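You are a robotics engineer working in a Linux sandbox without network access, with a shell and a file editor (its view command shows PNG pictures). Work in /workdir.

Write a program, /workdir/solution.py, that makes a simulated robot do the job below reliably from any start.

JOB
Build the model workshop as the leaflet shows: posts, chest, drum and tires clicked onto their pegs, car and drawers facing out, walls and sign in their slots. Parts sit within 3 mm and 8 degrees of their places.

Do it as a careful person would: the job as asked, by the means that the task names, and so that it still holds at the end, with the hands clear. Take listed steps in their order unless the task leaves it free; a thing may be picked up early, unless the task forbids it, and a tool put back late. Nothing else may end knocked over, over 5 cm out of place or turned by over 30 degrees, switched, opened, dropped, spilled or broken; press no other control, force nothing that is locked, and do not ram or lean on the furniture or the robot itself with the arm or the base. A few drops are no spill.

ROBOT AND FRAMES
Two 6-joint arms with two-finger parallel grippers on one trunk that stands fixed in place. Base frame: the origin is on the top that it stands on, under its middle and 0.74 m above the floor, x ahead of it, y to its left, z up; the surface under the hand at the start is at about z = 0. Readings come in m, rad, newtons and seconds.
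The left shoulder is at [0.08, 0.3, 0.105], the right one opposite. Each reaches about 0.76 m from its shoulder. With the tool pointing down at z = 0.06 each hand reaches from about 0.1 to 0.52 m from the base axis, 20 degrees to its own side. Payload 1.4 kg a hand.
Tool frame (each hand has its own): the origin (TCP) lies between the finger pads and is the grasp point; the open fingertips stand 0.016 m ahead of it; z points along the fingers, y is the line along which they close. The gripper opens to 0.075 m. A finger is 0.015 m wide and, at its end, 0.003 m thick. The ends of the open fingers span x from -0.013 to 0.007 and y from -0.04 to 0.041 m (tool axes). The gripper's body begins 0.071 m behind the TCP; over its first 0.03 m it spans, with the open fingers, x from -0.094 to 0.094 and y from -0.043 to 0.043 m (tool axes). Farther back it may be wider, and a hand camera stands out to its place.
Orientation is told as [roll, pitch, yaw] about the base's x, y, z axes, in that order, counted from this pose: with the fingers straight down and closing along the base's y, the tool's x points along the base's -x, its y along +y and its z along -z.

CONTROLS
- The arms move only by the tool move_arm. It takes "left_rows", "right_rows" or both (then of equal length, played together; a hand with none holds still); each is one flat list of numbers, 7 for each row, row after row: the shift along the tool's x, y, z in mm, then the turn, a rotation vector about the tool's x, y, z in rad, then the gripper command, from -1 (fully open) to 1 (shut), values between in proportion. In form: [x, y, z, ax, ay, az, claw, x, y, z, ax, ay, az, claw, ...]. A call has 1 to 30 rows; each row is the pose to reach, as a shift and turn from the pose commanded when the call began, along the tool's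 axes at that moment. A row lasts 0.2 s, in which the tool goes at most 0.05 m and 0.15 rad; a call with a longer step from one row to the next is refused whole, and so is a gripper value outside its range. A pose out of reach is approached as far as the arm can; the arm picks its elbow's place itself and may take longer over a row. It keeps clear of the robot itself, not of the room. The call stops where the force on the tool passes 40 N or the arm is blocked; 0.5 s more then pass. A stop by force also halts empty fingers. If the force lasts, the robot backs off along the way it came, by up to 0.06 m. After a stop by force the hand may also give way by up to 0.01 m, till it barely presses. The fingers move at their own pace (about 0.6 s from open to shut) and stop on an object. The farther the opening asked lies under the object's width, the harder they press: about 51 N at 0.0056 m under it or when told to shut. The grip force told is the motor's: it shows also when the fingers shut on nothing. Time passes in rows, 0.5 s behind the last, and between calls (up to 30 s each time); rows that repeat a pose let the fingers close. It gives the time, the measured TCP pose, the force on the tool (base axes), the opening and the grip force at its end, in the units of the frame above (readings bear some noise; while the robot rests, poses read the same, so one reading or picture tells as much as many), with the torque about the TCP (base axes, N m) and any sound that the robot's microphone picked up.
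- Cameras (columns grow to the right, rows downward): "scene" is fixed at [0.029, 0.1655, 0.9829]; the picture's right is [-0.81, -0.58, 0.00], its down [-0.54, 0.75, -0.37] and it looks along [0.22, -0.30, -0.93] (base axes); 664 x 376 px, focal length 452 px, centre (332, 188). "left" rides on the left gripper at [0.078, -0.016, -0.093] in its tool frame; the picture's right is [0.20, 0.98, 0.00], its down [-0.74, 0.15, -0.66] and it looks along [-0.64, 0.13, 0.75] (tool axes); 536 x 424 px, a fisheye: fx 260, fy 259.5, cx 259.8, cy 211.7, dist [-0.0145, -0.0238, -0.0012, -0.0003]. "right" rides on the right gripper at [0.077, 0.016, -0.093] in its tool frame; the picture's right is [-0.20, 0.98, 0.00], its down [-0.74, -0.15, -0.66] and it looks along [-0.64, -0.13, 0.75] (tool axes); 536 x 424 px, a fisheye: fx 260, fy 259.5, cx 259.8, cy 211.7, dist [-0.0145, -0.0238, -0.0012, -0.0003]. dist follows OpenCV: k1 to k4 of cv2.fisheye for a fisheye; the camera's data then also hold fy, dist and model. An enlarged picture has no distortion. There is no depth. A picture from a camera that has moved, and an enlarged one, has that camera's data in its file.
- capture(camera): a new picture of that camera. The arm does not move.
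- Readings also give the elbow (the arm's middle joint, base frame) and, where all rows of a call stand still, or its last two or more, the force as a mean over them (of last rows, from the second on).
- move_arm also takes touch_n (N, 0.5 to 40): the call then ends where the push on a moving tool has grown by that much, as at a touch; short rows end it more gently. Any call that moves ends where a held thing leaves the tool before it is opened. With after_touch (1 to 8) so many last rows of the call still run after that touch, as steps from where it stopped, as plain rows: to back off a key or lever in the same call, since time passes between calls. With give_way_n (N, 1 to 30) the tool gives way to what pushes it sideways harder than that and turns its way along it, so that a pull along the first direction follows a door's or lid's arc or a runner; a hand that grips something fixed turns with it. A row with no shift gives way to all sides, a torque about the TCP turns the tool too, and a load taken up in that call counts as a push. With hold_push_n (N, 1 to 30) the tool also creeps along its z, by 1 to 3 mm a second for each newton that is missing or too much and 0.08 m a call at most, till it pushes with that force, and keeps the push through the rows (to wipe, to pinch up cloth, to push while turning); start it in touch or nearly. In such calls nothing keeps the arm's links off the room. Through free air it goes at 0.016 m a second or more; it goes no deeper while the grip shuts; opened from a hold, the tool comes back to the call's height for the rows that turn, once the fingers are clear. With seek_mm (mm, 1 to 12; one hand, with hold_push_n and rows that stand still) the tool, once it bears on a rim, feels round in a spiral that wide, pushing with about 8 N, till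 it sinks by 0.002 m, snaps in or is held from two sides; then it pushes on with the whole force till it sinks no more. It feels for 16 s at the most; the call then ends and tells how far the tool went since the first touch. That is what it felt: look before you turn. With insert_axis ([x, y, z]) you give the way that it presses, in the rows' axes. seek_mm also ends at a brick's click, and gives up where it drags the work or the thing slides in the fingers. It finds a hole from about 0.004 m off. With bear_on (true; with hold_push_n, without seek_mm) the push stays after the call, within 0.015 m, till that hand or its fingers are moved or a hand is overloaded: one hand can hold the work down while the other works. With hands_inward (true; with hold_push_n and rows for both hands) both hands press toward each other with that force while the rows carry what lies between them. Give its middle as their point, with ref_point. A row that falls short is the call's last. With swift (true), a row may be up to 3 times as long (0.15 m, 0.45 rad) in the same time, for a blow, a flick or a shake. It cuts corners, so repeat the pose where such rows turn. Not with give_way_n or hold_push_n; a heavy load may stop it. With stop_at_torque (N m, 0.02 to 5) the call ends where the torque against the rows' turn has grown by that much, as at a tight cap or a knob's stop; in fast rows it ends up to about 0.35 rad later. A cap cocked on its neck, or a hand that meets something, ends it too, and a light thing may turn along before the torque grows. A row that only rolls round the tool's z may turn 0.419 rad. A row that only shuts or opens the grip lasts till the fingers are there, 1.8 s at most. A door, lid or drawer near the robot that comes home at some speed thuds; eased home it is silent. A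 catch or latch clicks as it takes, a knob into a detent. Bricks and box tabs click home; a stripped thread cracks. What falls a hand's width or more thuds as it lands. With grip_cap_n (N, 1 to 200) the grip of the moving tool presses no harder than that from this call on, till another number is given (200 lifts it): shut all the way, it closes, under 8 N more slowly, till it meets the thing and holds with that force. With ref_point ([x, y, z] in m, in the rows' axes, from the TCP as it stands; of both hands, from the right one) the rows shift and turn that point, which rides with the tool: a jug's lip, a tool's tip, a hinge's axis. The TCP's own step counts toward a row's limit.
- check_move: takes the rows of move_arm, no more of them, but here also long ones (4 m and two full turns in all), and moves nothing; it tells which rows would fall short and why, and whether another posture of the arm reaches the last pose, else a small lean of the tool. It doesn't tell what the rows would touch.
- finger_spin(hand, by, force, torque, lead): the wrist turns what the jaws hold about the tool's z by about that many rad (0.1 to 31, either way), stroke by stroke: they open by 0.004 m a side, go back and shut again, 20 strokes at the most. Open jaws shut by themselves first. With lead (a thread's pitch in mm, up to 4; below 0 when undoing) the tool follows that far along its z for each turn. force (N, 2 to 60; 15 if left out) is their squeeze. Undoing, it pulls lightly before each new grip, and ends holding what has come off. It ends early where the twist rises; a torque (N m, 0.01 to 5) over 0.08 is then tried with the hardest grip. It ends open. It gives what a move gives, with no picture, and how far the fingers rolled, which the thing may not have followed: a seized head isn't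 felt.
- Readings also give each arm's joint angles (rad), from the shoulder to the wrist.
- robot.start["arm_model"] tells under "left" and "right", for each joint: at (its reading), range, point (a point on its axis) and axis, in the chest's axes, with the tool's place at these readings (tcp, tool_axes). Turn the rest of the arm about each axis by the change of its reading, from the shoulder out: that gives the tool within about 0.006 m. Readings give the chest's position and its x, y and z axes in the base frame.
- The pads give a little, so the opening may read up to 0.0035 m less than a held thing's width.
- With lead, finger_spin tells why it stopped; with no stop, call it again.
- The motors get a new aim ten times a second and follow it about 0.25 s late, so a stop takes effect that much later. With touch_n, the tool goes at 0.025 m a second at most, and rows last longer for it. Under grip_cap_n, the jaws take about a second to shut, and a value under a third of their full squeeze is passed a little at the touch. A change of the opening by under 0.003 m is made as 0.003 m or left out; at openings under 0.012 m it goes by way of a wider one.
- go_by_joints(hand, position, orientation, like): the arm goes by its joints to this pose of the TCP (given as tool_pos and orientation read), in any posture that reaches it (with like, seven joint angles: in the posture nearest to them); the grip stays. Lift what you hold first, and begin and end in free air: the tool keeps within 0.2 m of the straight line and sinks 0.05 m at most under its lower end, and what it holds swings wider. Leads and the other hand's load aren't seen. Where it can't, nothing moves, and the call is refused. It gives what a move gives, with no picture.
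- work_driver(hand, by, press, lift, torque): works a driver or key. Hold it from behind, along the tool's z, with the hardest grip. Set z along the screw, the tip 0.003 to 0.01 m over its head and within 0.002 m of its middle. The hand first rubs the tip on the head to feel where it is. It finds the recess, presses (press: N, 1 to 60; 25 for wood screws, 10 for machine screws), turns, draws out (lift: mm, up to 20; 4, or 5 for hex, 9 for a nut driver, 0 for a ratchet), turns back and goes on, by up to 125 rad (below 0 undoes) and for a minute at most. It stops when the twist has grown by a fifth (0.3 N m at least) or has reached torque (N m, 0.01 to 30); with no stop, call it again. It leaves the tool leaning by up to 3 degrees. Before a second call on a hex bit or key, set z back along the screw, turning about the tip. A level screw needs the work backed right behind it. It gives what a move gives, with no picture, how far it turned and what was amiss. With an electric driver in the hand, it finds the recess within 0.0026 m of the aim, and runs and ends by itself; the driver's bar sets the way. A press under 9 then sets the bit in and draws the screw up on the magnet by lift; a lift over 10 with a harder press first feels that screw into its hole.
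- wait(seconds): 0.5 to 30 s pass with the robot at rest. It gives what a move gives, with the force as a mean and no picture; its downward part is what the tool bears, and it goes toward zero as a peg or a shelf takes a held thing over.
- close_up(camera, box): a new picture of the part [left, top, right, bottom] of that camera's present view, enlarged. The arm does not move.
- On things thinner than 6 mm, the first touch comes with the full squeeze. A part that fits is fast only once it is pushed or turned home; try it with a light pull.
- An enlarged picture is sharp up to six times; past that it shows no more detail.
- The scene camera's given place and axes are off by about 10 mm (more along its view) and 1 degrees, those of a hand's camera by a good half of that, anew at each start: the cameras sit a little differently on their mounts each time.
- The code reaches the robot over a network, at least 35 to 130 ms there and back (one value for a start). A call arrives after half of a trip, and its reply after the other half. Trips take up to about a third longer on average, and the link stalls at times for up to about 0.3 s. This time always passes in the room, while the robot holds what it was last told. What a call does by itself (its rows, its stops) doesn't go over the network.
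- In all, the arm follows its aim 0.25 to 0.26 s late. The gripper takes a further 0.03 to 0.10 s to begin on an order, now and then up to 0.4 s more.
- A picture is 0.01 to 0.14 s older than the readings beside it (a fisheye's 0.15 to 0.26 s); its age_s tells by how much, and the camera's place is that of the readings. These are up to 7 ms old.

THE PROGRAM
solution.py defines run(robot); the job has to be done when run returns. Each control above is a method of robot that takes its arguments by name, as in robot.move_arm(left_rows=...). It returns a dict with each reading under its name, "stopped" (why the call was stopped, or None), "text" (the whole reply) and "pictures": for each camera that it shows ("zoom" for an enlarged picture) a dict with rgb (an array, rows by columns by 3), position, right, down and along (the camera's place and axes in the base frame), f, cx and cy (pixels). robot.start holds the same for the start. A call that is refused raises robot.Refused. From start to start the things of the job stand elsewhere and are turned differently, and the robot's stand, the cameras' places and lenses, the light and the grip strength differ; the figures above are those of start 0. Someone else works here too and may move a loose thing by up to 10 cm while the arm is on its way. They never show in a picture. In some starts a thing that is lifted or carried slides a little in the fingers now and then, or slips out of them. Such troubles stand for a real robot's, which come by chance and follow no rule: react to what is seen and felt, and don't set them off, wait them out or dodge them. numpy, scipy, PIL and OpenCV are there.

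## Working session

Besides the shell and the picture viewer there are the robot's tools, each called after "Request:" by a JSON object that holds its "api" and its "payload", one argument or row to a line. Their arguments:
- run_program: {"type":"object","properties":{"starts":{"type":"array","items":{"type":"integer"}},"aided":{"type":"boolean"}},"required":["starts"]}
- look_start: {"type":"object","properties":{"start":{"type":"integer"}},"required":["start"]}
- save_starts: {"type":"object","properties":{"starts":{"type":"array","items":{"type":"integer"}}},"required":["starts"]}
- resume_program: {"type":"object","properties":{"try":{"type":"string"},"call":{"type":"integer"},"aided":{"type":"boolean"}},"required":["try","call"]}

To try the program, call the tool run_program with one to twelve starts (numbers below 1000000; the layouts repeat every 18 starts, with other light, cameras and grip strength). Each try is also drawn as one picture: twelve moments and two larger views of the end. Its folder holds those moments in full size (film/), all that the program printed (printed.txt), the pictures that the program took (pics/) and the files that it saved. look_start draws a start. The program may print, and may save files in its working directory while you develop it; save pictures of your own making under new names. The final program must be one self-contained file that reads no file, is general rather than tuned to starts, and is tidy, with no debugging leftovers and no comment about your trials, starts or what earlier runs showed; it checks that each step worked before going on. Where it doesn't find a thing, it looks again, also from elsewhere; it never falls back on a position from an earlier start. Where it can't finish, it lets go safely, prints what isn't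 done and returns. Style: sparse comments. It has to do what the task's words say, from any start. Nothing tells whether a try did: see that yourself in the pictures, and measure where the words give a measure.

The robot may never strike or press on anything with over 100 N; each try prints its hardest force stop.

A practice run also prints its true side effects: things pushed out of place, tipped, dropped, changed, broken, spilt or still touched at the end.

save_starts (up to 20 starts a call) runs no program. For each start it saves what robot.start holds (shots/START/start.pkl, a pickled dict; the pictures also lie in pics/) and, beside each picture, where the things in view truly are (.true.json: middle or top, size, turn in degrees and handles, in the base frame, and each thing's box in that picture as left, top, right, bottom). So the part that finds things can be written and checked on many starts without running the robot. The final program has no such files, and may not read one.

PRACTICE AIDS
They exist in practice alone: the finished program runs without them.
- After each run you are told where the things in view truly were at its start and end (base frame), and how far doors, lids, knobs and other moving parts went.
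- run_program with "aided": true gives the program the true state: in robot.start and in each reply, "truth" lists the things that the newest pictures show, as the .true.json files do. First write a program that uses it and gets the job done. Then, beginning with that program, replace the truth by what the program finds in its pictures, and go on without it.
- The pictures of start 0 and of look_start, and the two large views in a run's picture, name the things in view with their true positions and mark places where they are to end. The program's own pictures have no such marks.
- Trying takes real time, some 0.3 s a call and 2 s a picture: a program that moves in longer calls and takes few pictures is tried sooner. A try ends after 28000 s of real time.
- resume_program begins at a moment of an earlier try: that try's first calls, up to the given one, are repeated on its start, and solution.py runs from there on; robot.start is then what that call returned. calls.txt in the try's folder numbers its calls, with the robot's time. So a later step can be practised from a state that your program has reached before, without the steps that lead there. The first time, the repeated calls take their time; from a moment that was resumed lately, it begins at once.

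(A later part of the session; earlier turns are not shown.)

```bash
cd /workdir && wc -l src/* && cat src/a_geom.py src/b_arm.py src/d_parts.py
```

```text
   201 src/a_geom.py
   157 src/b_arm.py
   320 src/c_vision.py
   196 src/d_parts.py
   192 src/e_motion.py
   124 src/f_calib.py
   140 src/g_cell.py
   144 src/h_plan.py
   428 src/i_find.py
   362 src/j_hands.py
   187 src/k_job.py
    77 src/z_debug.py
  2528 total
"""Builds the model workshop with two arms, guided by the hand cameras."""
import copy
import functools
import itertools

import cv2
import numpy as np
from numpy.linalg import inv
from scipy.optimize import least_squares
from scipy.ndimage import gaussian_filter1d
from scipy.spatial import ConvexHull
from scipy.spatial.distance import cdist

MM = 0.001
DEG = np.pi / 180
EX, EY, EZ = np.eye(3)
HANDS = ("left", "right")


class Trouble(Exception):
    """A step did not work out."""


# ---------------------------------------------------------------- geometry

def rot(v):
    return cv2.Rodrigues(np.asarray(v, float))[0]


def rotvec(R):
    w = 0.5 * np.array([R[2, 1] - R[1, 2], R[0, 2] - R[2, 0], R[1, 0] - R[0, 1]])
    s, c = np.linalg.norm(w), 0.5 * (R[0, 0] + R[1, 1] + R[2, 2] - 1)
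    if s < 1e-4 and c < 0:
        return cv2.Rodrigues(np.ascontiguousarray(R[:3, :3]))[0].ravel()
    return w if s < 1e-9 else w * (np.arctan2(s, c) / s)


def about(axis, a):
    """Rotations about a base axis, for an angle or an array of them."""
    i, j = (axis + 1) % 3, (axis + 2) % 3
    R = np.zeros(np.shape(a) + (3, 3))
    R[..., axis, axis] = 1
    R[..., i, i] = R[..., j, j] = np.cos(a)
    R[..., i, j], R[..., j, i] = -np.sin(a), np.sin(a)
    return R


def pose(R=np.eye(3), p=(0, 0, 0)):
    T = np.zeros(np.broadcast_shapes(np.shape(R)[:-2], np.shape(p)[:-1]) + (4, 4))
    T[..., :3, :3], T[..., :3, 3], T[..., 3, 3] = R, p, 1
    return T


def shift(x, y, z):
    return pose(p=(x, y, z))


def turn(v):
    return pose(rot(v))


def apply(T, P):
    return np.asarray(P) @ T[:3, :3].T + T[:3, 3]


def apply_all(T, P):
    return P @ np.swapaxes(T[..., :3, :3], -1, -2) + T[..., None, :3, 3]


def nudge(T, d):
    """T shifted by d[:3] and turned about its origin by d[3:], in the outer axes."""
    return pose(rot(d[3:]) @ T[:3, :3], T[:3, 3] + d[:3])


def delta(A, B):
    """The nudge that takes A to B."""
    return np.r_[B[:3, 3] - A[:3, 3], rotvec(B[:3, :3] @ A[:3, :3].T)]


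def lifted(T, h):
    return shift(0, 0, h) @ T


def norm(v):
    return np.linalg.norm(v, axis=-1)


def unit(v):
    v = np.asarray(v, float)
    return v / np.maximum(norm(v), 1e-12)[..., None]


def swing(a, b):
    """The least rotation that takes direction a to direction b."""
    w = np.cross(unit(a), unit(b))
    return rot(unit(w) * np.arctan2(norm(w), unit(a) @ unit(b)))


def heading(v):
    return np.arctan2(v[1], v[0])


def wrap(a, period=2 * np.pi):
    return (a + period / 2) % period - period / 2


def ramp(x, lo, hi):
    return np.clip((x - lo) / (hi - lo), 0, 1)


class Solid:
    """A convex piece, given by its corners in mm."""

    def __init__(self, corners, colour=None):
        self.colour = colour
        pts = np.asarray(corners, float) * MM
        hull = ConvexHull(pts)
        self.points = pts[hull.vertices]
        self.centre = self.points.mean(0)
        self.radius = norm(self.points - self.centre).max()
        _, first, face = np.unique(np.round(hull.equations, 5) + 0.0, axis=0, return_index=True, return_inverse=True)
        face = face.ravel()
        self.n, self.d = hull.equations[first, :3], hull.equations[first, 3]
        ends, sides = [], []
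        for i, (tri, near) in enumerate(zip(hull.simplices, hull.neighbors)):
            for k, j in enumerate(near):
                if j > i and face[i] != face[j]:
                    ends.append(pts[np.delete(tri, k)])
                    sides.append((face[i], face[j]))
        self.ends, self.sides = np.array(ends), np.array(sides)
        self.sharp = (self.n[self.sides[:, 0]] * self.n[self.sides[:, 1]]).sum(1) < 0.5

    def entry(self, eye, D, grow=0.0):
        """Where the rays eye + t D go in; inf for those that miss."""
        slope = D @ self.n.T
        t = -(self.n @ eye + self.d - grow) / np.where(np.abs(slope) < 1e-12, 1e-12, slope)
        near = np.where(slope < 0, t, -np.inf).max(1)
        far = np.where(slope >= 0, t, np.inf).min(1)
        return np.where((near < far) & (far > 0), near, np.inf)

    def gap(self, P):
        return (P @ self.n.T + self.d).max(-1)


def span(v):
    return (-v, v) if np.isscalar(v) else v


def box(x, y, z, colour=None):
    return Solid(list(itertools.product(span(x), span(y), span(z))), colour)


def ring(r, z, at=(0, 0), n=24):
    a = np.arange(n) * 2 * np.pi / n
    return np.c_[at[0] + r * np.cos(a), at[1] + r * np.sin(a), np.full(n, z)]


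def lathe(profile, colour=None, at=(0, 0), n=24):
    return Solid(np.vstack([ring(r, z, at, n) for r, z in profile]), colour)


def patch(corners, facing, cue, weight=1.0):
    """The outline of a flat mark (mm) whose inside is richer in `cue`."""
    P = np.asarray(corners, float) * MM
    out = []
    for a, b in zip(P, np.roll(P, -1, 0)):
        away = unit(np.cross(b - a, facing))
        away *= np.sign(away @ (a - P.mean(0)))
        out.append((a, b, away, np.asarray(facing, float), cue, weight))
    return out


def lacking(marks):
    """The same marks, with their inside poorer in the cue."""
    return [(a, b, -away, *rest) for a, b, away, *rest in marks]


def rect(x, y, z):
    x, y = span(x), span(y)
    return np.array([(x[0], y[0], z), (x[1], y[0], z), (x[1], y[1], z), (x[0], y[1], z)], float)


class Block:
    """A box that is in the way, given by its extents (mm) in the frame T."""

    def __init__(self, x, y, z, T=np.eye(4), owner=None):
        self.extents, self.owner = (x, y, z), owner
        ends = np.sort([span(x), span(y), span(z)]) * MM
        self.T, self.half = T @ shift(*ends.mean(1)), (ends[:, 1] - ends[:, 0]) / 2
        reach = np.abs(self.T[:3, :3]) @ self.half
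        self.lo, self.hi = self.T[:3, 3] - reach, self.T[:3, 3] + reach

    def gap(self, P):
        d = np.abs((P - self.T[:3, 3]) @ self.T[:3, :3]) - self.half
        return norm(np.maximum(d, 0)) + np.minimum(d.max(-1), 0)

    def skin(self, spacing):
        """Points all over the box, in the outer frame."""
        axes = [np.linspace(-h, h, int(np.ceil(2 * h / spacing)) + 1) for h in self.half]
        P = np.array(list(itertools.product(*axes)))
        return apply(self.T, P[(np.abs(P) > self.half - 1e-9).any(1)])


# ---------------------------------------------------------------- the arms' geometry (the left mirrors the right)

DOWN = np.diag([-1.0, 1, -1])
MIRROR = np.diag([1.0, -1, 1, 1])
BASE = np.array([0.06, -0.3, 0.105])
SHOULDER, LINKS, KINK = 0.02, np.array([0.264, 0.2522, 0.074]), 0.2401
WRIST_TO_TCP = np.array([0.044, 0, 0.1663])
Q_LOW = np.array([-1.7, -1.2, 0.45, -1.45, 0.45, -2.02])
Q_HIGH = np.array([2.0, 1.95, 2.75, 1.51, 2.69, 2.02])
OPEN = 0.075
TABLE = 0.002
FAR = 0.04
# A finger's back edge and thickness (mm) at stations along the tool's z; its front edge is straight.
FINGER_Z = (-66, -54, -52, -46, -33, -13, -8, 16)
FINGER_BACK = (-94, -94, -87, -67, -47, -27.5, -23.6, -5)
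FINGER_THICK = (23, 23, 23, 22, 16.5, 8.6, 6.7, 3)
FINGER_FRONT = 6.5


def side(hand):
    return 1 if hand == "right" else -1


def chain(hand, Q):
    """The tool's pose, and the shoulder, elbow, wrist joints and wrist motor, for joint angles Q."""
    Q = np.asarray(Q, float)
    pitch = np.cumsum(Q[..., 1:4], -1) - [0, KINK, 0]
    steps = np.stack([np.sin(pitch), 0 * pitch, np.cos(pitch)], -1) * LINKS[:, None]
    steps = np.concatenate([0 * steps[..., :1, :] + [SHOULDER, 0, 0], steps], -2)
    swivel = about(2, Q[..., 0])
    joints = BASE + np.cumsum(steps, -2) @ np.swapaxes(swivel, -1, -2)
    wrist = swivel @ about(1, pitch[..., 2] - np.pi)
    R = wrist @ about(0, np.pi / 2 - Q[..., 4]) @ about(2, -Q[..., 5]) @ DOWN
    T = pose(R, joints[..., 3, :] + R @ WRIST_TO_TCP)
    joints = np.concatenate([joints, joints[..., 3:, :] + 0.072 * wrist[..., None, :, 0]], -2)
    return (T, joints) if hand == "right" else (MIRROR @ T @ MIRROR, joints * [1, -1, 1])


def forward(hand, Q):
    return chain(hand, Q)[0]


def inverse(hand, T):
    """Joint angles for tool poses; the elbow comes out straight for those beyond reach."""
    T = T if hand == "right" else MIRROR @ T @ MIRROR
    W = T[..., :3, 3] - T[..., :3, :3] @ WRIST_TO_TCP - BASE
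    q1 = np.arctan2(W[..., 1], W[..., 0])
    N = about(2, -q1) @ T[..., :3, :3] @ DOWN
    lean = np.arctan2(N[..., 0, 2], N[..., 2, 2])
    out = norm(W[..., :2]) - SHOULDER + LINKS[2] * np.sin(lean)
    up = W[..., 2] + LINKS[2] * np.cos(lean)
    a, b = LINKS[:2]
    bend = np.arccos(np.clip((out ** 2 + up ** 2 - a * a - b * b) / (2 * a * b), -1, 1))
    q2 = np.arctan2(out, up) - np.arctan2(b * np.sin(bend), a + b * np.cos(bend))
    q5 = np.arcsin(np.clip(N[..., 1, 2], -1, 1)) + np.pi / 2
    return np.stack([q1, q2, bend + KINK, lean + np.pi - q2 - bend - KINK, q5,
                     np.arctan2(-N[..., 1, 0], N[..., 1, 1])], -1)


def finger_points():
    """Points on a finger; y counts outward from its pad."""
    points = []
    for z in (16, 12.5, 9, 5, 1, -3, -8, -13, -19, -26, -33, -40, -46, -54, -66):
        back, thick = np.interp(z, FINGER_Z, FINGER_BACK), np.interp(z, FINGER_Z, FINGER_THICK)
        n = int((FINGER_FRONT - back) / (5 if z > -10 else 11)) + 2
        points += [(x, y, z) for x in np.linspace(back, FINGER_FRONT, n) for y in (0, thick)]
    return np.array(points) * MM


FINGER = finger_points()


def hand_balls(hand, opening, stride=1):
    """Balls that cover the hand, as rows of x, y, z and radius in the tool's frame."""
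    finger = np.c_[FINGER + [0, opening / 2, 0], np.full(len(FINGER), (stride - 1) * MM)][::stride]
    plate = [(x, y, -76, 14) for x in (-82, -57, -31, -6) for y in (-32, -11, 11, 32)]
    motor = [(-44, 0, z, 34) for z in (-105, -130, -155, -175)] + [(-83, y, -99, 15) for y in (-6, 6)]
    camera = [(x, side(hand) * (x + 15) * 0.17, -122 + (x + 15) * 0.12, 9) for x in range(0, 70, 12)]
    camera.append((88, side(hand) * 18, -107, 17))
    return np.vstack([finger, finger * [1, -1, 1, 1], np.array(plate + motor + camera) * MM])


def arm_balls(joints):
    """Balls that cover the links, for rows of joint places."""
    stations = [(0, 0.6, 55), (0, 0.8, 55), (1, 0, 60), (1, 0.2, 75), (1, 0.4, 70), (1, 0.6, 60), (1, 0.8, 55),
                (2, 0, 52), (2, 0.5, 48), (3, 0, 45), (3, 0.5, 42), (3, 1, 46)]
    k, part, radius = np.array(stations).T
    a, b = joints[..., k.astype(int), :], joints[..., k.astype(int) + 1, :]
    return a + (b - a) * part[:, None], radius * MM


def least_gap(P, radii, blocks, floor):
    """For each row of balls, its least distance from the blocks and the floor, up to FAR."""
    gaps = np.minimum((P[..., 2] - radii - floor).min(1), FAR)
    rows, r = np.repeat(np.arange(len(P)), P.shape[1]), np.tile(radii, len(P))
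    P = P.reshape(-1, 3)
    lo, hi = (P - (r + FAR)[:, None]).T.copy(), (P + (r + FAR)[:, None]).T.copy()
    least, most = lo.min(1), hi.max(1)
    for b in blocks:
        if (b.hi > least).all() and (b.lo < most).all():
            near = np.flatnonzero((lo[2] < b.hi[2]) & (lo[1] < b.hi[1]) & (hi[1] > b.lo[1])
                                  & (lo[0] < b.hi[0]) & (hi[0] > b.lo[0]))
            np.minimum.at(gaps, rows[near], b.gap(P[near]) - r[near])
    return gaps


def between(a, b, step=0.025):
    return np.linspace(a, b, int(np.abs(b - a).max() / step) + 2)


def route(start, goal, gaps, margin, rng):
    """Joint waypoints that keep the margin, or less of it near the ends; None if none are found."""
    ends = np.array([start, goal])
    slack = gaps(ends) - 1.5 * MM

    def free(a, b):
        Q = between(a, b)
        need = np.minimum(margin, (slack + 0.03 * np.maximum(norm(Q[:, None] - ends) - 0.1, 0)).min(1))
        return all((gaps(Q[k::3]) >= need[k::3]).all() for k in range(min(3, len(Q))))

    def shorten(path):
        kept = [0]
        while kept[-1] < len(path) - 1:
            i = kept[-1]
            kept.append(next(j for j in range(len(path) - 1, i, -1) if j == i + 1 or free(path[i], path[j])))
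        return [path[i] for i in kept]

    if free(start, goal):
        return [start, goal]
    for back, up in ((0.1, 0), (0.2, 0), (0.15, 0.15), (0.35, 0), (0.3, 0.3), (0.55, 0.1)):
        a, b = np.clip(ends - [0, back, up, -up, 0, 0], Q_LOW, Q_HIGH - 0.05)
        if free(start, a) and free(b, goal) and free(a, b):
            return shorten([start, a, b, goal])
    trees = [([start], [0]), ([goal], [0])]
    lo, hi = np.maximum(ends.min(0) - 0.8, Q_LOW + 0.05), np.minimum(ends.max(0) + 0.8, Q_HIGH - 0.05)
    for k in range(700):
        target, tips = rng.uniform(lo, hi), []
        for nodes, parents in trees[::1 if k % 2 else -1]:
            i = norm(np.array(nodes) - target).argmin()
            if not tips:
                target = nodes[i] + unit(target - nodes[i]) * rng.uniform(0.1, 0.7)
            if not free(nodes[i], target):
                break
            nodes.append(target)
            parents.append(i)
            tips.append(i)
        if len(tips) == 2:
            halves = []
            for nodes, parents in trees:
                line = [len(nodes) - 1]
                while line[-1]:
                    line.append(parents[line[-1]])
                halves.append([nodes[i] for i in line])
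            return shorten(halves[0][::-1] + halves[1][1:])
    return None


# ---------------------------------------------------------------- the kit (mm; z up, the open side toward -y)

BOTH = (-1, 1)
UPRIGHT, ON_SIDE, UPSIDE_DOWN = np.eye(3), about(1, np.pi / 2), about(0, np.pi)
ON_FACE, ON_BACK = about(0, np.pi / 2), about(0, -np.pi / 2)
LEANS = np.arange(0, 360, 6) * DEG


class Kind:
    """What is known of a part beforehand.

    bulk: boxes that cover it. rests: the ways in which it can lie. order: its symmetry about z (0 if round).
    pinches: where it can be held, as point, closing axis, width, depth past the point, and cost.
    sink: how far it goes down into its seat. foot: x and z of the outermost places that must fit.
    slack: how far beside, above and askew of its seat it may seem when it is let go."""

    def __init__(self, name, shape, bulk, pinches=(), rests=(UPRIGHT,), order=1, colour=None, sink=8, foot=(0, 0),
                 slack=(1.8, 3.3, 4)):
        self.name, self.shape, self.rests, self.order, self.colour = name, shape, rests, order, colour
        self.sink, self.rise, self.slack = sink * MM, max(sink + 9, 22) * MM, np.multiply(slack, [MM, MM, DEG])
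        self.feet = np.array([(s * foot[0], 0, foot[1]) for s in BOTH]) * MM
        self.blocks = [Block(*extents) for extents in bulk]
        self.skin = np.vstack([b.skin(0.014) for b in self.blocks])
        self.sagged = np.vstack([self.skin] + [self.skin[self.skin[:, 2] < -5 * MM] - 0.016 * EZ])
        self.turns = pose(about(2, np.arange(order or 24) * 2 * np.pi / (order or 24)))
        grasps, self.widths, self.costs = [], [], []
        for (point, axis, width, depth, cost), sign in itertools.product(pinches, BOTH):
            across = turn(np.cross(EY, axis) * np.pi / 2) @ pose(about(2, (sign < 0) * np.pi) @ about(1, LEANS))
            G = shift(*np.multiply(point, MM)) @ across @ shift(-MM, 0, (depth - 16) * MM)
            balls = np.vstack([hand_balls(hand, (width + 1.6) * MM) for hand in HANDS])
            gap = np.min([s.gap(apply_all(G, balls[:, :3])) for s in shape.solids], 0) - 1.4 * balls[:, 3]
            grasps.append(G)
            self.widths.append(width * MM)
            self.costs.append(np.where(gap.min(1) > 0, cost, np.inf))
        self.grasps, self.widths, self.costs = np.array(grasps), np.array(self.widths), np.array(self.costs)

    def resting(self, R, xy, level=TABLE):
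        """The pose in which it lies on a level, turned by R, with its middle over xy."""
        low = (self.shape.points @ np.swapaxes(R, -1, -2))[..., 2].min(-1)
        p = np.asarray(xy)[..., :2] - (R @ self.shape.centre)[..., :2]
        return pose(R, np.concatenate([p, np.broadcast_to(level - low, p.shape[:-1])[..., None]], -1))

    def levelled(self, T):
        """The nearest turn in which it can rest."""
        ups = (np.array(self.rests)[:, 2] @ self.turns[:, :3, :3]).reshape(-1, 3)
        return swing(T[:3, :3] @ ups[(ups @ T[2, :3]).argmax()], EZ) @ T[:3, :3]


def hole(r, z, facing, at=(0, 0)):
    return patch(ring(r, z, at, 16), facing, "dark")


def on_faces(x, z, cue, sides=range(4), y=2.5, faces=BOTH, weight=1.0):
    """Sides of a rectangle (bottom, right, top, left) that is drawn on a plate's faces."""
    corners = rect(x, z, 0)[:, [0, 2, 1]]
    return [patch(corners + s * y * EY, s * EY, cue, weight)[k] for s in faces for k in sides]


def slab_kind():
    marks = patch(rect(100.1, (68.36, 73.63), 0), EZ, "dark")
    for s in BOTH:
        marks += patch(rect((s * 107.37, s * 112.6), 56.1, 0), EZ, "dark")
    for x, y in (((-98.2, -96.4), (-67, 57)), ((21.4, 23.2), (-67, 57)), ((-97, 22), (55.9, 57.7)),
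                 ((-97, 22), (-68.1, -66.3))):
        marks += [m for m in patch(rect(x, y, 0), EZ, "paint", 0.7) if norm(m[1] - m[0]) > 0.01]
    for x in -104.8 + 13.97 * np.arange(15):
        marks += patch([(x, -78, 0), (x + 7.2, -78, 0), (x + 13.9, -71.4, 0), (x + 6.7, -71.4, 0)], EZ, "paint", 0.7)
    return Kind("slab", Shape([box(120, 80, (-16.5, 0), "any")], marks, 0.8), [(120, 80, (-17, 0))])


def post_kind():
    solids = [lathe([(9.5, 0), (9.5, 8)], "yellow"), lathe([(7, 8), (7, 22.9), (5.8, 24)], "yellow"),
              lathe([(3, 24), (3, 42.8), (1.95, 44)], "any")]
    pinches = [((0, 0, 17.5), EY, 14, 6, 0), ((0, 0, 20), EY, 14, 5.5, 0.2)]
    bulk = [(9.5, 9.5, (0, 8.3)), (7, 7, (8.3, 24)), (3, 3, (24, 44))]
    return Kind("post", Shape(solids, hole(3.1, 0, -EZ)), bulk, pinches, (UPRIGHT, about(1, 99 * DEG)), 0, "yellow")


def drum_kind():
    solids = [lathe([(7.9, 0), (7.9, 21.8)], "orange"), lathe([(8.2, 21.8), (8.2, 23)], "orange")]
    solids += [lathe([(7.8, z - 0.6), (8.2, z), (7.8, z + 0.6)], "any") for z in (8, 15)]
    pinches = [((0, 0, 15), EY, 16, 6, 0)]
    return Kind("drum", Shape(solids, hole(3.05, 0, -EZ)), [(8, 8, (0, 23))], pinches,
                (UPRIGHT, ON_SIDE, UPSIDE_DOWN), 0, "orange")


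def tires_kind():
    solids = [lathe([(8.5, 0), (9.45, 0.95), (9.45, 21.2), (8.5, 22.2)], "sooty")]
    marks = hole(5, 22.2, EZ) + patch(ring(4.1, 22.2, n=16), EZ, "light") + hole(3.05, 0, -EZ)
    return Kind("tires", Shape(solids, marks), [(9.5, 9.5, (0, 22))], [((0, 0, 14), EY, 19, 6, 0)],
                (UPRIGHT, ON_SIDE, UPSIDE_DOWN), 0, "rubber")


def chest_kind():
    marks = hole(2.05, 0, -EZ, (-10, 0)) + hole(2.05, 0, -EZ, (10, 0)) + lacking(patch(rect(16.1, 7.3, 27.4), EZ, "red", 0.5))
    marks += on_faces(16, (5.3, 6.5), "any", (0, 2), 7.7, weight=0.4)
    solids = [box(16.8, 7.7, (0, 27.3), "red"), box(16, 7.2, (27.3, 28), "any"), box(14, (-8.3, 0), (6.4, 25.6))]
    pinches = [((0, -0.3, 19), EY, 16, 7, 0), ((0, 0, 18), EX, 33.6, 5.5, 0.2), ((0, 0, 14), EZ, 28, 5.5, 0.4)]
    rests = (UPRIGHT, ON_FACE, ON_BACK, UPSIDE_DOWN, ON_SIDE, ON_SIDE.T)
    return Kind("chest", Shape(solids, marks, 0), [(17, 8, (0, 28))], pinches, rests, 1, "red", foot=(10, 0))


def deck_kind():
    solids, marks = [box(24.7, 58, (0, 8.7), "any"), box(11, 56, (8.6, 8.8), "blue")], []
    for s in BOTH:
        solids += [box((s * 24.5, s * 51), 8, (0, 8.5), "blue"), box((s * 22.6, s * 24.9), 58, (8.7, 11), "yellow"),
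                   box(22.4, (s * 56, s * 58), (8.7, 14.5), "yellow")]
        marks += hole(3.5, 8.5, EZ, (s * 43, 0)) + hole(3.5, 0, -EZ, (s * 43, 0))
    pinches = [((0, s * y, 7), EX, 49.6, 5, cost) for s in BOTH for y, cost in ((18, 0), (32, 0.8))]
    bulk = [(25, 58, (0, 11)), (51, 8, (0, 9))] + [(23, (s * 55, s * 58), (0, 15)) for s in BOTH]
    return Kind("deck", Shape(solids, marks), bulk, pinches, order=2, colour="blue", sink=20, foot=(43, 0),
                slack=(1.5, 1.5, 1.5))


def car_kind():
    def mirrored(points):
        return [(s * x, y, z) for x, y, z in points for s in BOTH]

    body = [(16.8, -52.5, 8.5), (16.8, -52.5, 13.5), (4, -52.5, 15), (19.2, -37.5, 5), (19.2, -37.5, 17),
            (18.2, -45.5, 5.5), (17.9, -46.5, 16.5), (4, -47.5, 18.3), (4, -19.5, 19.7), (18.9, -19.5, 18),
            (19.2, 36.5, 5), (19.2, 36.5, 17.7), (4, 36.5, 19.7), (17.2, 52.5, 7.8), (17.2, 52.5, 15.2),
            (4, 52.5, 16.7), (18.2, 46.5, 5.5), (4, 47.5, 19)]
    cabin = [(16.7, -18.5, 18.2), (16.7, 35.5, 18.2), (14.2, -5, 28), (14.2, 19.5, 28)]
    solids = [Solid(mirrored(body), "green"), Solid(mirrored(cabin)), box(19, 35, (0, 4))]
    marks = []
    for s in BOTH:
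        marks += patch([(s, -19.5, 20.4), (s, -48.4, 18.5), (s * 4.5, -48.4, 18.5), (s * 4.5, -19.5, 20.4)], EZ, "light")
        window = [(s * 17.2, -16.6, 18.9), (s * 17, 33.3, 18.9), (s * 14.9, 18.2, 27.4), (s * 14.9, -3.3, 27.7)]
        marks += lacking(patch(window, unit(s * EX + 0.3 * EZ), "green"))
    for low, high in (((15.6, -16, 20), (14, -4.7, 28.1)), ((15.2, 33.8, 19.2), (12.6, 20.4, 28.1))):
        a, b, c, d = mirrored([low, high])
        marks += lacking(patch([a, b, d, c], unit(np.sign(low[1]) * EY + 1.3 * EZ), "green"))
    pinches = [((0, y, 14), EX, 38.5, 5.5, abs(y) / 40) for y in (0, -16, 16)]
    return Kind("car", Shape(solids, marks, 0), [(20, 52.5, (0, 20)), (17, (-18, 35), (20, 29))], pinches,
                colour="green", slack=(1.3, 3.5, 4))


def plate_pinches(points, depth, lever):
    return [((s * x, 0, z), EY, 5, depth, (x / lever) ** 2) for x, z in points for s in BOTH if x or s > 0]


def long_wall_kind():
    marks = on_faces(34, (0, 62), "any", (1, 2, 3))
    for s in BOTH:
        marks += on_faces((s * 51.4, s * 97), (33.2, 63.6), "light")
        marks += on_faces((s * 34, s * 112.5), (20.35, 23.2), "light", (0, 2))
    shape = Shape([box(112.5, 2.5, (0, 80), "any"), box(99.5, 2.3, (-9.5, 0))], marks)
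    pinches = plate_pinches(((0, 54), (25, 54), (50, 54), (75, 56), (98, 62)), 12, 55)
    return Kind("long wall", shape, [(112.5, 2.5, (-9.5, 80))], pinches, order=2, sink=9.5, foot=(99.5, -9.5),
                slack=(3, 4.5, 1.5))


def side_wall_kind():
    solids = [box(68, 2.5, (0, 67.8), "any"), box(55, 2.3, (-9.5, 0))]
    for end, notch, lead in ((-68, -56.75, -59.75), (68, -51.3, -48.3)):
        outline = ((end, 67.8), (end, 80), (lead, 80), (notch, 77), (notch, 67.8))
        solids.append(Solid([(x, s * 2.6, z) for x, z in outline for s in BOTH], "light"))
    marks = on_faces(27.4, (27.65, 54.4), "light") + on_faces(68, (17.2, 19.7), "light", (0, 2))
    pinches = plate_pinches(((0, 54), (18, 54), (36, 54), (55, 58), (55, 20)), 12, 45)
    return Kind("side wall", Shape(solids, marks, 0), [(68, 2.5, (-9.5, 80))], pinches, sink=9.5, foot=(55, -9.5),
                slack=(3, 4.5, 2))


def sign_kind():
    solids = [box(117, 2.3, (0, 27.6), "any")] + [box((s * 117, s * 122), 5.8, (0, 27.75), "any") for s in BOTH]
    bulk = [(117, 2.5, (0, 28))] + [((s * 117, s * 122), 6, (0, 28)) for s in BOTH]
    pinches = plate_pinches(((0, 20), (25, 20), (50, 20), (80, 20)), 7, 50)
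    return Kind("sign", Shape(solids), bulk, pinches, order=2, colour="blue", sink=12, foot=(110, 0), slack=(2, 3, 2))


# The sign's lettering, in cells of 1.5 by 2 mm from x = -87.5 and z = 21.5.
LETTERING = np.float32([[c == "#" for c in row] for row in """
...#####...#.....#...#####..#######...####....##.....#........#####......##....#######.....##......#####....######.
..#######..#....##..#######.#######.########..###...###......#######....####...########...####....#######..#######.
.##........#....##..##........###...##....##..###..####.....##.........#####...###..###...#####..###.......###.....
.##........#....##...#####.....##...##....###.####.####.....##...###...##.###..########..###.##..##...####.#######.
.##........#....##......###....#....##....##..######.##.....##...###...######..#######...######..###..####.######..
..##...##..##...##..#....##....#....##....##..#..###.##.....###...##..#######..##...##...#######..##...###.###.....
...#####....#####...######.....#.....######...#...#..#.......#######..##....##.##....##.##....##..#######...#######
""".split()])

SLAB, POST, DRUM, TIRES, CHEST = slab_kind(), post_kind(), drum_kind(), tires_kind(), chest_kind()
DECK, CAR, LONG_WALL, SIDE_WALL, SIGN = deck_kind(), car_kind(), long_wall_kind(), side_wall_kind(), sign_kind()
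PEGGED, WALLS, PLATES = (POST, DRUM, TIRES, CHEST), (LONG_WALL, SIDE_WALL), (LONG_WALL, SIDE_WALL, SIGN)


def seat(x, y, z=0, yaw=0):
    return pose(about(2, yaw * DEG), np.array([x, y, z]) * MM)


# The leaflet's steps: each part with its place on the slab.
STEPS = [(POST, seat(-81, 2)), (POST, seat(5, 2)), (DECK, seat(-38, 2, 24)), (CAR, seat(-38, 2, 32.7)),
         (CHEST, seat(62, 48)), (TIRES, seat(52, -44)), (DRUM, seat(82, 0)), (LONG_WALL, seat(0, 71)),
         (SIDE_WALL, seat(-110, 0, 0, 90)), (SIDE_WALL, seat(110, 0, 0, 90)), (SIGN, seat(0, -54, 68))]
```

```bash
cd /workdir && cat src/e_motion.py src/f_calib.py
```

```text
# ---------------------------------------------------------------- moving and looking

def camera_pose(picture):
    U, _, V = np.linalg.svd(np.array([picture["right"], picture["down"], picture["along"]]).T)
    return pose(U @ V, picture["position"])


class Arm:
    """One arm. Its poses are true ones: the readings, corrected by the calibration."""

    def __init__(self, cell, hand):
        self.cell, self.robot, self.hand = cell, cell.robot, hand
        self.offsets, self.drift = np.zeros(6), np.eye(4)
        self.opening, self.held, self.index = OPEN, None, None
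        self.read(self.robot.start)
        picture = self.robot.start["pictures"][hand]
        self.mount = self.given_mount = inv(self.reading) @ camera_pose(picture)
        self.lens, self.home = View(picture, np.eye(4)), self.q

    def read(self, reply):
        roll, pitch, yaw = reply[self.hand + "_orientation"]
        self.reading = pose(about(2, yaw) @ about(1, pitch) @ about(0, roll) @ DOWN, reply[self.hand + "_tool_pos"])
        self.width = reply[self.hand + "_width"]
        self.force = np.array(reply[self.hand + "_contact_force"])

    @property
    def q(self):
        return inverse(self.hand, self.reading) + self.offsets

    @property
    def T(self):
        return self.forward(self.q)

    def chain(self, Q):
        T, joints = chain(self.hand, Q)
        return self.drift @ T, apply(self.drift, joints)

    def forward(self, Q):
        return self.chain(Q)[0]

    def inverse(self, T):
        return inverse(self.hand, inv(self.drift) @ T)

    def room(self, Q):
        """How far the joints stay from their limits."""
        return np.minimum(Q - self.offsets - Q_LOW, Q_HIGH - Q + self.offsets).min(-1)

    def gaps(self, Q, opening=None, load=None, blocks=None):
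        """The least distance of the arm, and of the load's points (tool frame), from what is in the way."""
        balls = hand_balls(self.hand, self.opening if opening is None else opening)
        if load is not None:
            balls = np.vstack([balls, np.c_[load, np.zeros(len(load))]])
        T, joints = self.chain(Q)
        links, radii = arm_balls(joints)
        P = np.concatenate([apply_all(T, balls[:, :3]), links], 1)
        blocks = self.cell.blocks(self) if blocks is None else blocks
        tips = np.r_[balls[:, 2] > 0, np.zeros(len(radii))]
        upper_arm = joints[:, :1] + (joints[:, 1:2] - joints[:, :1]) * np.linspace(0.1, 0.5, 5)[:, None]
        own = norm(upper_arm - (T @ self.mount)[:, None, :3, 3] + 0.015 * (T @ self.mount)[:, None, :3, 2]).min(1) - 0.062
        return np.minimum(least_gap(P, np.r_[balls[:, 3], radii], blocks, TABLE - 8 * MM * tips), own)

    def load(self):
        return None if self.held is None else apply(self.held.local, self.held.kind.sagged)

    def blocks(self, q=None, opening=None):
        """This arm as it stands in the other's way."""
        T, joints = self.chain(self.q if q is None else q)
        half, s = (opening or self.opening) / 2 / MM, side(self.hand)
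        out = [Block(*extents, T) for extents in (
            ((-28, 7), half + 9, (-13, 16)), ((-60, 7), half + 20, (-42, -13)), ((-94, 7), half + 23, (-66, -42)),
            ((-96, 8), 46, (-200, -62)), ((8, 105), (-2 * s, 35 * s), (-131, -90)))]
        for a, b, half in zip(joints, joints[1:], (45, 60, 40, 40)):
            out.append(Block(half, half, (-35, norm(b - a) / MM + 35), pose(swing(EZ, b - a), a)))
        return out

    def play(self, poses, **options):
        """One call through these true poses."""
        claw = float(np.clip(1 - 2 * self.opening / OPEN, -1, 1))
        told = forward(self.hand, self.inverse(np.array(poses)) - self.offsets)
        rows = [[*(D[:3, 3] / MM), *rotvec(D[:3, :3]), claw] for D in inv(self.reading) @ told]
        return self.call(rows, **options)

    def call(self, rows, **options):
        reply = self.robot.move_arm(**{self.hand + "_rows": [float(v) for v in np.ravel(rows)]}, **options)
        self.cell.hear(reply)
        return reply

    def follow(self, path):
        """Goes along joint waypoints, easing in and out of each call."""
        Q = np.vstack([between(a, b, 0.01)[1:] for a, b in zip(path, path[1:])])
        while len(Q):
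            Q = np.vstack([between(self.q, Q[0], 0.01), Q[1:]])
            T = self.forward(Q)
            turns = np.arccos(np.clip(((T[1:, :3, :3] * T[:-1, :3, :3]).sum((1, 2)) - 1) / 2, -1, 1))
            cost = np.maximum.reduce([norm(np.diff(T[:, :3, 3], axis=0)) / 0.035, turns / 0.12,
                                      np.abs(np.diff(Q, axis=0)).max(1) / 0.13])
            s = np.r_[0, np.cumsum(cost + 1e-9)]
            last = np.searchsorted(s, 23, "right") - 1
            n = int(s[last]) + 3
            speed = np.minimum(np.minimum(np.arange(1, n + 1), np.arange(n, 0, -1)), 2.5)
            at = np.cumsum(speed) / speed.sum() * s[last]
            rows = np.stack([np.interp(at, s, column) for column in Q.T], 1)
            reply = self.play(self.forward(np.vstack([rows, rows[-1]])))
            if reply["stopped"] or norm(self.T[:3, 3] - T[last, :3, 3]) > 0.02:
                raise Trouble(f"the {self.hand} arm was held up on its way")
            Q = Q[last + 1:]

    def way(self, q, margin=0.018):
        blocks, load = self.cell.blocks(self), self.load()
        return route(self.q, q, lambda Q: self.gaps(Q, load=load, blocks=blocks), margin, self.cell.rng)

    def travel(self, q):
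        path = self.room(q) > 0 and (self.way(q) or self.way(q, 0.008))
        if not path:
            raise Trouble(f"no free way for the {self.hand} arm")
        self.follow(path)

    def slide(self, T, step=0.012, rest=1, **options):
        """Goes straight to the pose."""
        start = self.T
        d = delta(start, T)
        n = int(min(max(norm(d[:3]) / step, norm(d[3:]) / 0.08), 26)) + 1
        reply = self.play([nudge(start, d * min(k / n, 1)) for k in range(1, n + rest + 1)], **options)
        if reply["stopped"] and not options:
            raise Trouble(f"the {self.hand} hand ran into something")
        if "out of reach" in reply["text"] and norm(self.T[:3, 3] - T[:3, 3]) > 3 * MM:
            raise Trouble(f"the {self.hand} hand fell short")
        return reply

    def settle(self, T, points=(0, 0, 0), tolerance=0.7 * MM, tries=4):
        """Corrects the pose till it is right at these points of the tool's frame."""
        for k in range(tries):
            miss = norm((apply(self.T, points) - apply(T, points)) * [1, 1, 0.6]).max()
            if miss < tolerance * (1 + 0.1 * k) and norm(delta(self.T, T)[3:]) < 0.6 * DEG:
                return
            self.slide(T)

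    def grip(self, opening, rows=4, **options):
        self.opening = opening
        return self.play([self.T] * rows, **options)

    def press(self, force, rows=10, sway=np.zeros(3), **options):
        """Bears straight down; with a sway, it rubs to and fro meanwhile."""
        poses = [shift(*(sway * np.sin(k * np.pi / 7))) @ self.T for k in range(rows)]
        return self.play(poses, hold_push_n=force, insert_axis=(-self.T[2, :3]).tolist(), **options)

    def view(self, points=None, least=90):
        """A new picture from the hand, enlarged on these points."""
        if points is None:
            picture = self.robot.capture(camera=self.hand)["pictures"][self.hand]
        else:
            uv = self.lens.project(apply(inv(self.T @ self.mount), points))
            lo, hi = np.clip([uv.min(0), uv.max(0)], 0, self.lens.size * [1, 0.78])
            half = np.clip((hi - lo).max(), least, 330) / 2
            middle = np.clip((lo + hi) / 2, half + [35, 0], self.lens.size - half - [50, 0])
            frame = [int(round(v)) for v in np.r_[middle - half, middle + half]]
            picture = self.robot.close_up(camera=self.hand, box=frame)["pictures"]["zoom"]
        q = inverse(self.hand, camera_pose(picture) @ inv(self.given_mount))
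        view = View(picture, self.forward(q + self.offsets) @ self.mount)
        view.arm, view.q, view.width = self, q, self.width
        return view

    def vantages(self, target, distance, cost, count=1, margin=0.025, owner=None, blocks=None):
        """Joint angles from which the camera has a free view of the target, cheapest first.

        cost takes the camera poses and the joint angles."""
        rng, n = self.cell.rng, 5000
        R = about(2, rng.uniform(-np.pi, np.pi, n)) @ about(1, rng.uniform(-0.7, 0.6, n))
        R = R @ about(0, rng.uniform(-0.7, 0.7, n)) @ DOWN
        up = rng.uniform(0.15, 0.5, n)
        sight = np.c_[np.zeros(n), -np.sin(up), np.cos(up)] * rng.uniform(*distance, (n, 1))
        T = pose(R, target - (R @ apply(self.mount, sight)[..., None])[..., 0])
        Q = self.inverse(T)
        ok = self.room(Q) > 0.03
        Q, eyes = Q[ok], T[ok] @ self.mount
        order = np.argsort(cost(eyes, Q))
        blocks = self.cell.blocks(self) if blocks is None else blocks
        screens = [b for b in blocks if b.gap(target) > 2 * MM
                   and not (b.owner and (b.owner in ("unknown", owner) or b.owner.astray))]
        found = []
        for batch in np.array_split(order, len(order) // 60 + 1):
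            if len(found) >= count or not len(batch):
                break
            line = target + (eyes[batch, None, :3, 3] - target) * np.linspace(0.04, 0.8, 40)[:, None]
            clear = least_gap(line, np.zeros(40), screens, -1) > 3 * MM
            found += list(Q[batch][clear & (self.gaps(Q[batch], load=self.load(), blocks=blocks) > margin)])
        return np.array(found[:count]).reshape(-1, 6)

    def effort(self, Q):
        return np.abs(Q - self.q).max(-1)


# ---------------------------------------------------------------- calibration

SLAB_TOP = 0.0185
PLAY = np.array([0.08, 0.07, 0.07, 0.17, 0.15, 0.1]) * DEG


def flatten(view, middle, half, z, pixel):
    """Where the cells of a square grid on the level z lie in the picture, and which of them it shows."""
    steps = (np.arange(2 * int(half / pixel) + 1) - int(half / pixel)) * pixel
    x, y = np.meshgrid(middle[0] + steps, middle[1] + steps)
    P = np.stack([x, y, np.full_like(x, z)], -1)
    uv = view.project(P)
    return P, uv, view.shows(uv) & ((P - view.eye) @ view.T[:3, 2] > 0.02)


def slab_guesses(view):
    """Poses of the pale rectangles of the slab's size that stand out most."""
    pixel = 4 * MM
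    P, uv, shown = flatten(view, (0.3, 0), 0.42, SLAB_TOP, pixel)
    pale = np.sqrt(view.read("smooth", uv).min(-1))
    pale = np.where(shown, pale, np.median(pale[shown])).astype(np.float32)
    x, y = np.meshgrid(*[np.arange(-42, 43) * pixel] * 2)
    found = []
    for yaw in np.arange(0, 180, 5) * DEG:
        edge = np.maximum(np.abs(x * np.cos(yaw) + y * np.sin(yaw)) - 0.12, np.abs(y * np.cos(yaw) - x * np.sin(yaw)) - 0.08)
        inner, outer = edge < 0, (edge > 0) & (edge < 0.02)
        contrast = cv2.filter2D(pale, -1, np.float32(inner / inner.sum() - outer / outer.sum()))
        for i, j in np.argwhere(contrast == cv2.dilate(contrast, np.ones((25, 25), np.uint8))):
            found.append((contrast[i, j], yaw, P[i, j]))
    kept = []
    for _, yaw, p in sorted(found, key=lambda f: -f[0]):
        if len(kept) < 3 and all(norm(p - other) > 0.06 for _, other in kept):
            kept.append((yaw, p))
    return [pose(about(2, yaw + flip), p) for yaw, p in kept for flip in (0, np.pi)]


def twists(arm, Q, point):
    """How a frame at the point, riding on the tool, moves with each joint."""
    D = (arm.forward(Q[..., None, :] + 1e-6 * np.eye(6)) @ inv(arm.forward(Q))[..., None, :, :] - np.eye(4)) / 1e-6
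    turns = np.stack([D[..., 2, 1], D[..., 0, 2], D[..., 1, 0]], -1)
    return np.swapaxes(np.concatenate([(D @ np.r_[point, 1])[..., :3], turns], -1), -1, -2)


class Calibration:
    """Each arm's joint offsets, camera mount and drift, from sightings of the slab and of the fingers."""

    PRIOR = np.tile(np.r_[np.array([1.2, 0.7, 0.7, 3, 2.5, 2.5]) * DEG, [5 * MM] * 3, [0.5 * DEG] * 3,
                          [0.03] * 3, np.array([0.6, 0.5, 0.1]) * DEG], 2)

    def __init__(self, arms):
        self.arms, self.sights, self.fingers, self.moves = arms, [], [], []
        self.x, self.slab = np.zeros(36), None

    def add_slab(self, view, found):
        J = twists(view.arm, view.q, found.T[:3, 3]) * PLAY
        weight = inv(np.linalg.cholesky(found.cov + J @ J.T + spread(0.15, 0.05)))
        self.sights.append((view.arm, view.q, inv(view.T) @ found.T, weight))
        best = self.solve(self.moves)
        if best[0] > 25 + 8 * len(self.sights):
            for k in set(range(1, len(self.sights))) - set(self.moves):
                other = self.solve(self.moves + [k])
                best = min(best, (other[0] + 30, *other[1:]), key=lambda s: s[0])
        self.adopt(*best)

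    def add_fingers(self, arm, mount):
        self.fingers.append((arm, mount))
        self.adopt(*self.solve(self.moves))

    def part(self, x, arm):
        x = x[18 * HANDS.index(arm.hand):]
        return x[:6], nudge(arm.given_mount, x[6:12]), nudge(np.eye(4), x[12:18])

    def solve(self, moves):
        """`moves` lists the sightings before which the slab was moved."""
        epochs = np.searchsorted(sorted(moves), np.arange(len(self.sights)), "right")

        def tool(x, arm, q):
            offsets, _, drift = self.part(x, arm)
            return drift @ forward(arm.hand, q + offsets)

        def seen(x, k):
            arm, q, X, _ = self.sights[k]
            return tool(x, arm, q) @ self.part(x, arm)[1] @ X

        firsts = [seen(self.x, k) for k in [0] + sorted(moves)]
        firsts = [pose(about(2, heading(T[:, 0])), (*T[:2, 3], SLAB_TOP)) for T in firsts]

        def misses(x):
            slabs = x[36:].reshape(-1, 6)
            out = [x[:36] / self.PRIOR, (slabs[:, 2:5] / [0.7 * MM, 0.25 * DEG, 0.25 * DEG]).ravel()]
            for arm in self.arms:
                off = (tool(x, arm, arm.home) - forward(arm.hand, arm.home))[:3, 3]
                out.append(off / [2.5 * MM, 2.5 * MM, 1.5 * MM])
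            for k, e in enumerate(epochs):
                out.append(self.sights[k][3] @ delta(nudge(firsts[e], slabs[e]), seen(x, k)))
            for arm, mount in self.fingers:
                off = delta(np.eye(4), mount @ inv(self.part(x, arm)[1]))
                out.append(off / np.repeat([0.25 * MM, 0.4 * DEG], 3))
            return np.concatenate(out)

        s = least_squares(misses, np.r_[self.x, np.zeros(6 * len(firsts))], x_scale=0.01, ftol=1e-3, max_nfev=12)
        last = np.r_[:36, len(s.x) - 6:len(s.x)]
        return 2 * s.cost, moves, s.x[:36], nudge(firsts[-1], s.x[-6:]), inv(s.jac.T @ s.jac)[np.ix_(last, last)]

    def adopt(self, misfit, moves, x, slab, cov):
        self.misfit, self.moves, self.x, self.slab, self.cov = misfit, moves, x, slab, cov
        for arm in self.arms:
            arm.offsets, arm.mount, arm.drift = self.part(x, arm)

    def doubt(self, arm, Q):
        """The covariance of the slab's pose as it would be seen from these joint angles."""
        T = arm.forward(Q)
        R, lever = T[:, :3, :3], self.slab[:3, 3] - (T @ arm.mount)[:, :3, 3]
        J = np.zeros((len(Q), 6, 42))
        k = 18 * HANDS.index(arm.hand)
        J[:, :, k:k + 6] = twists(arm, Q, self.slab[:3, 3])
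        J[:, :3, k + 6:k + 9] = J[:, 3:, k + 9:k + 12] = R
        J[:, :3, k + 9:k + 12] = np.cross(R, lever[..., None], axis=1)
        J[:, :, k + 12:k + 18] = np.eye(6)
        J[:, :3, k + 15:k + 18] = np.cross(np.eye(3), self.slab[:3, 3]).T
        J[:, :, 36:] = -np.eye(6)
        return J @ self.cov @ np.swapaxes(J, 1, 2) + spread(0.6, 0.17)
```

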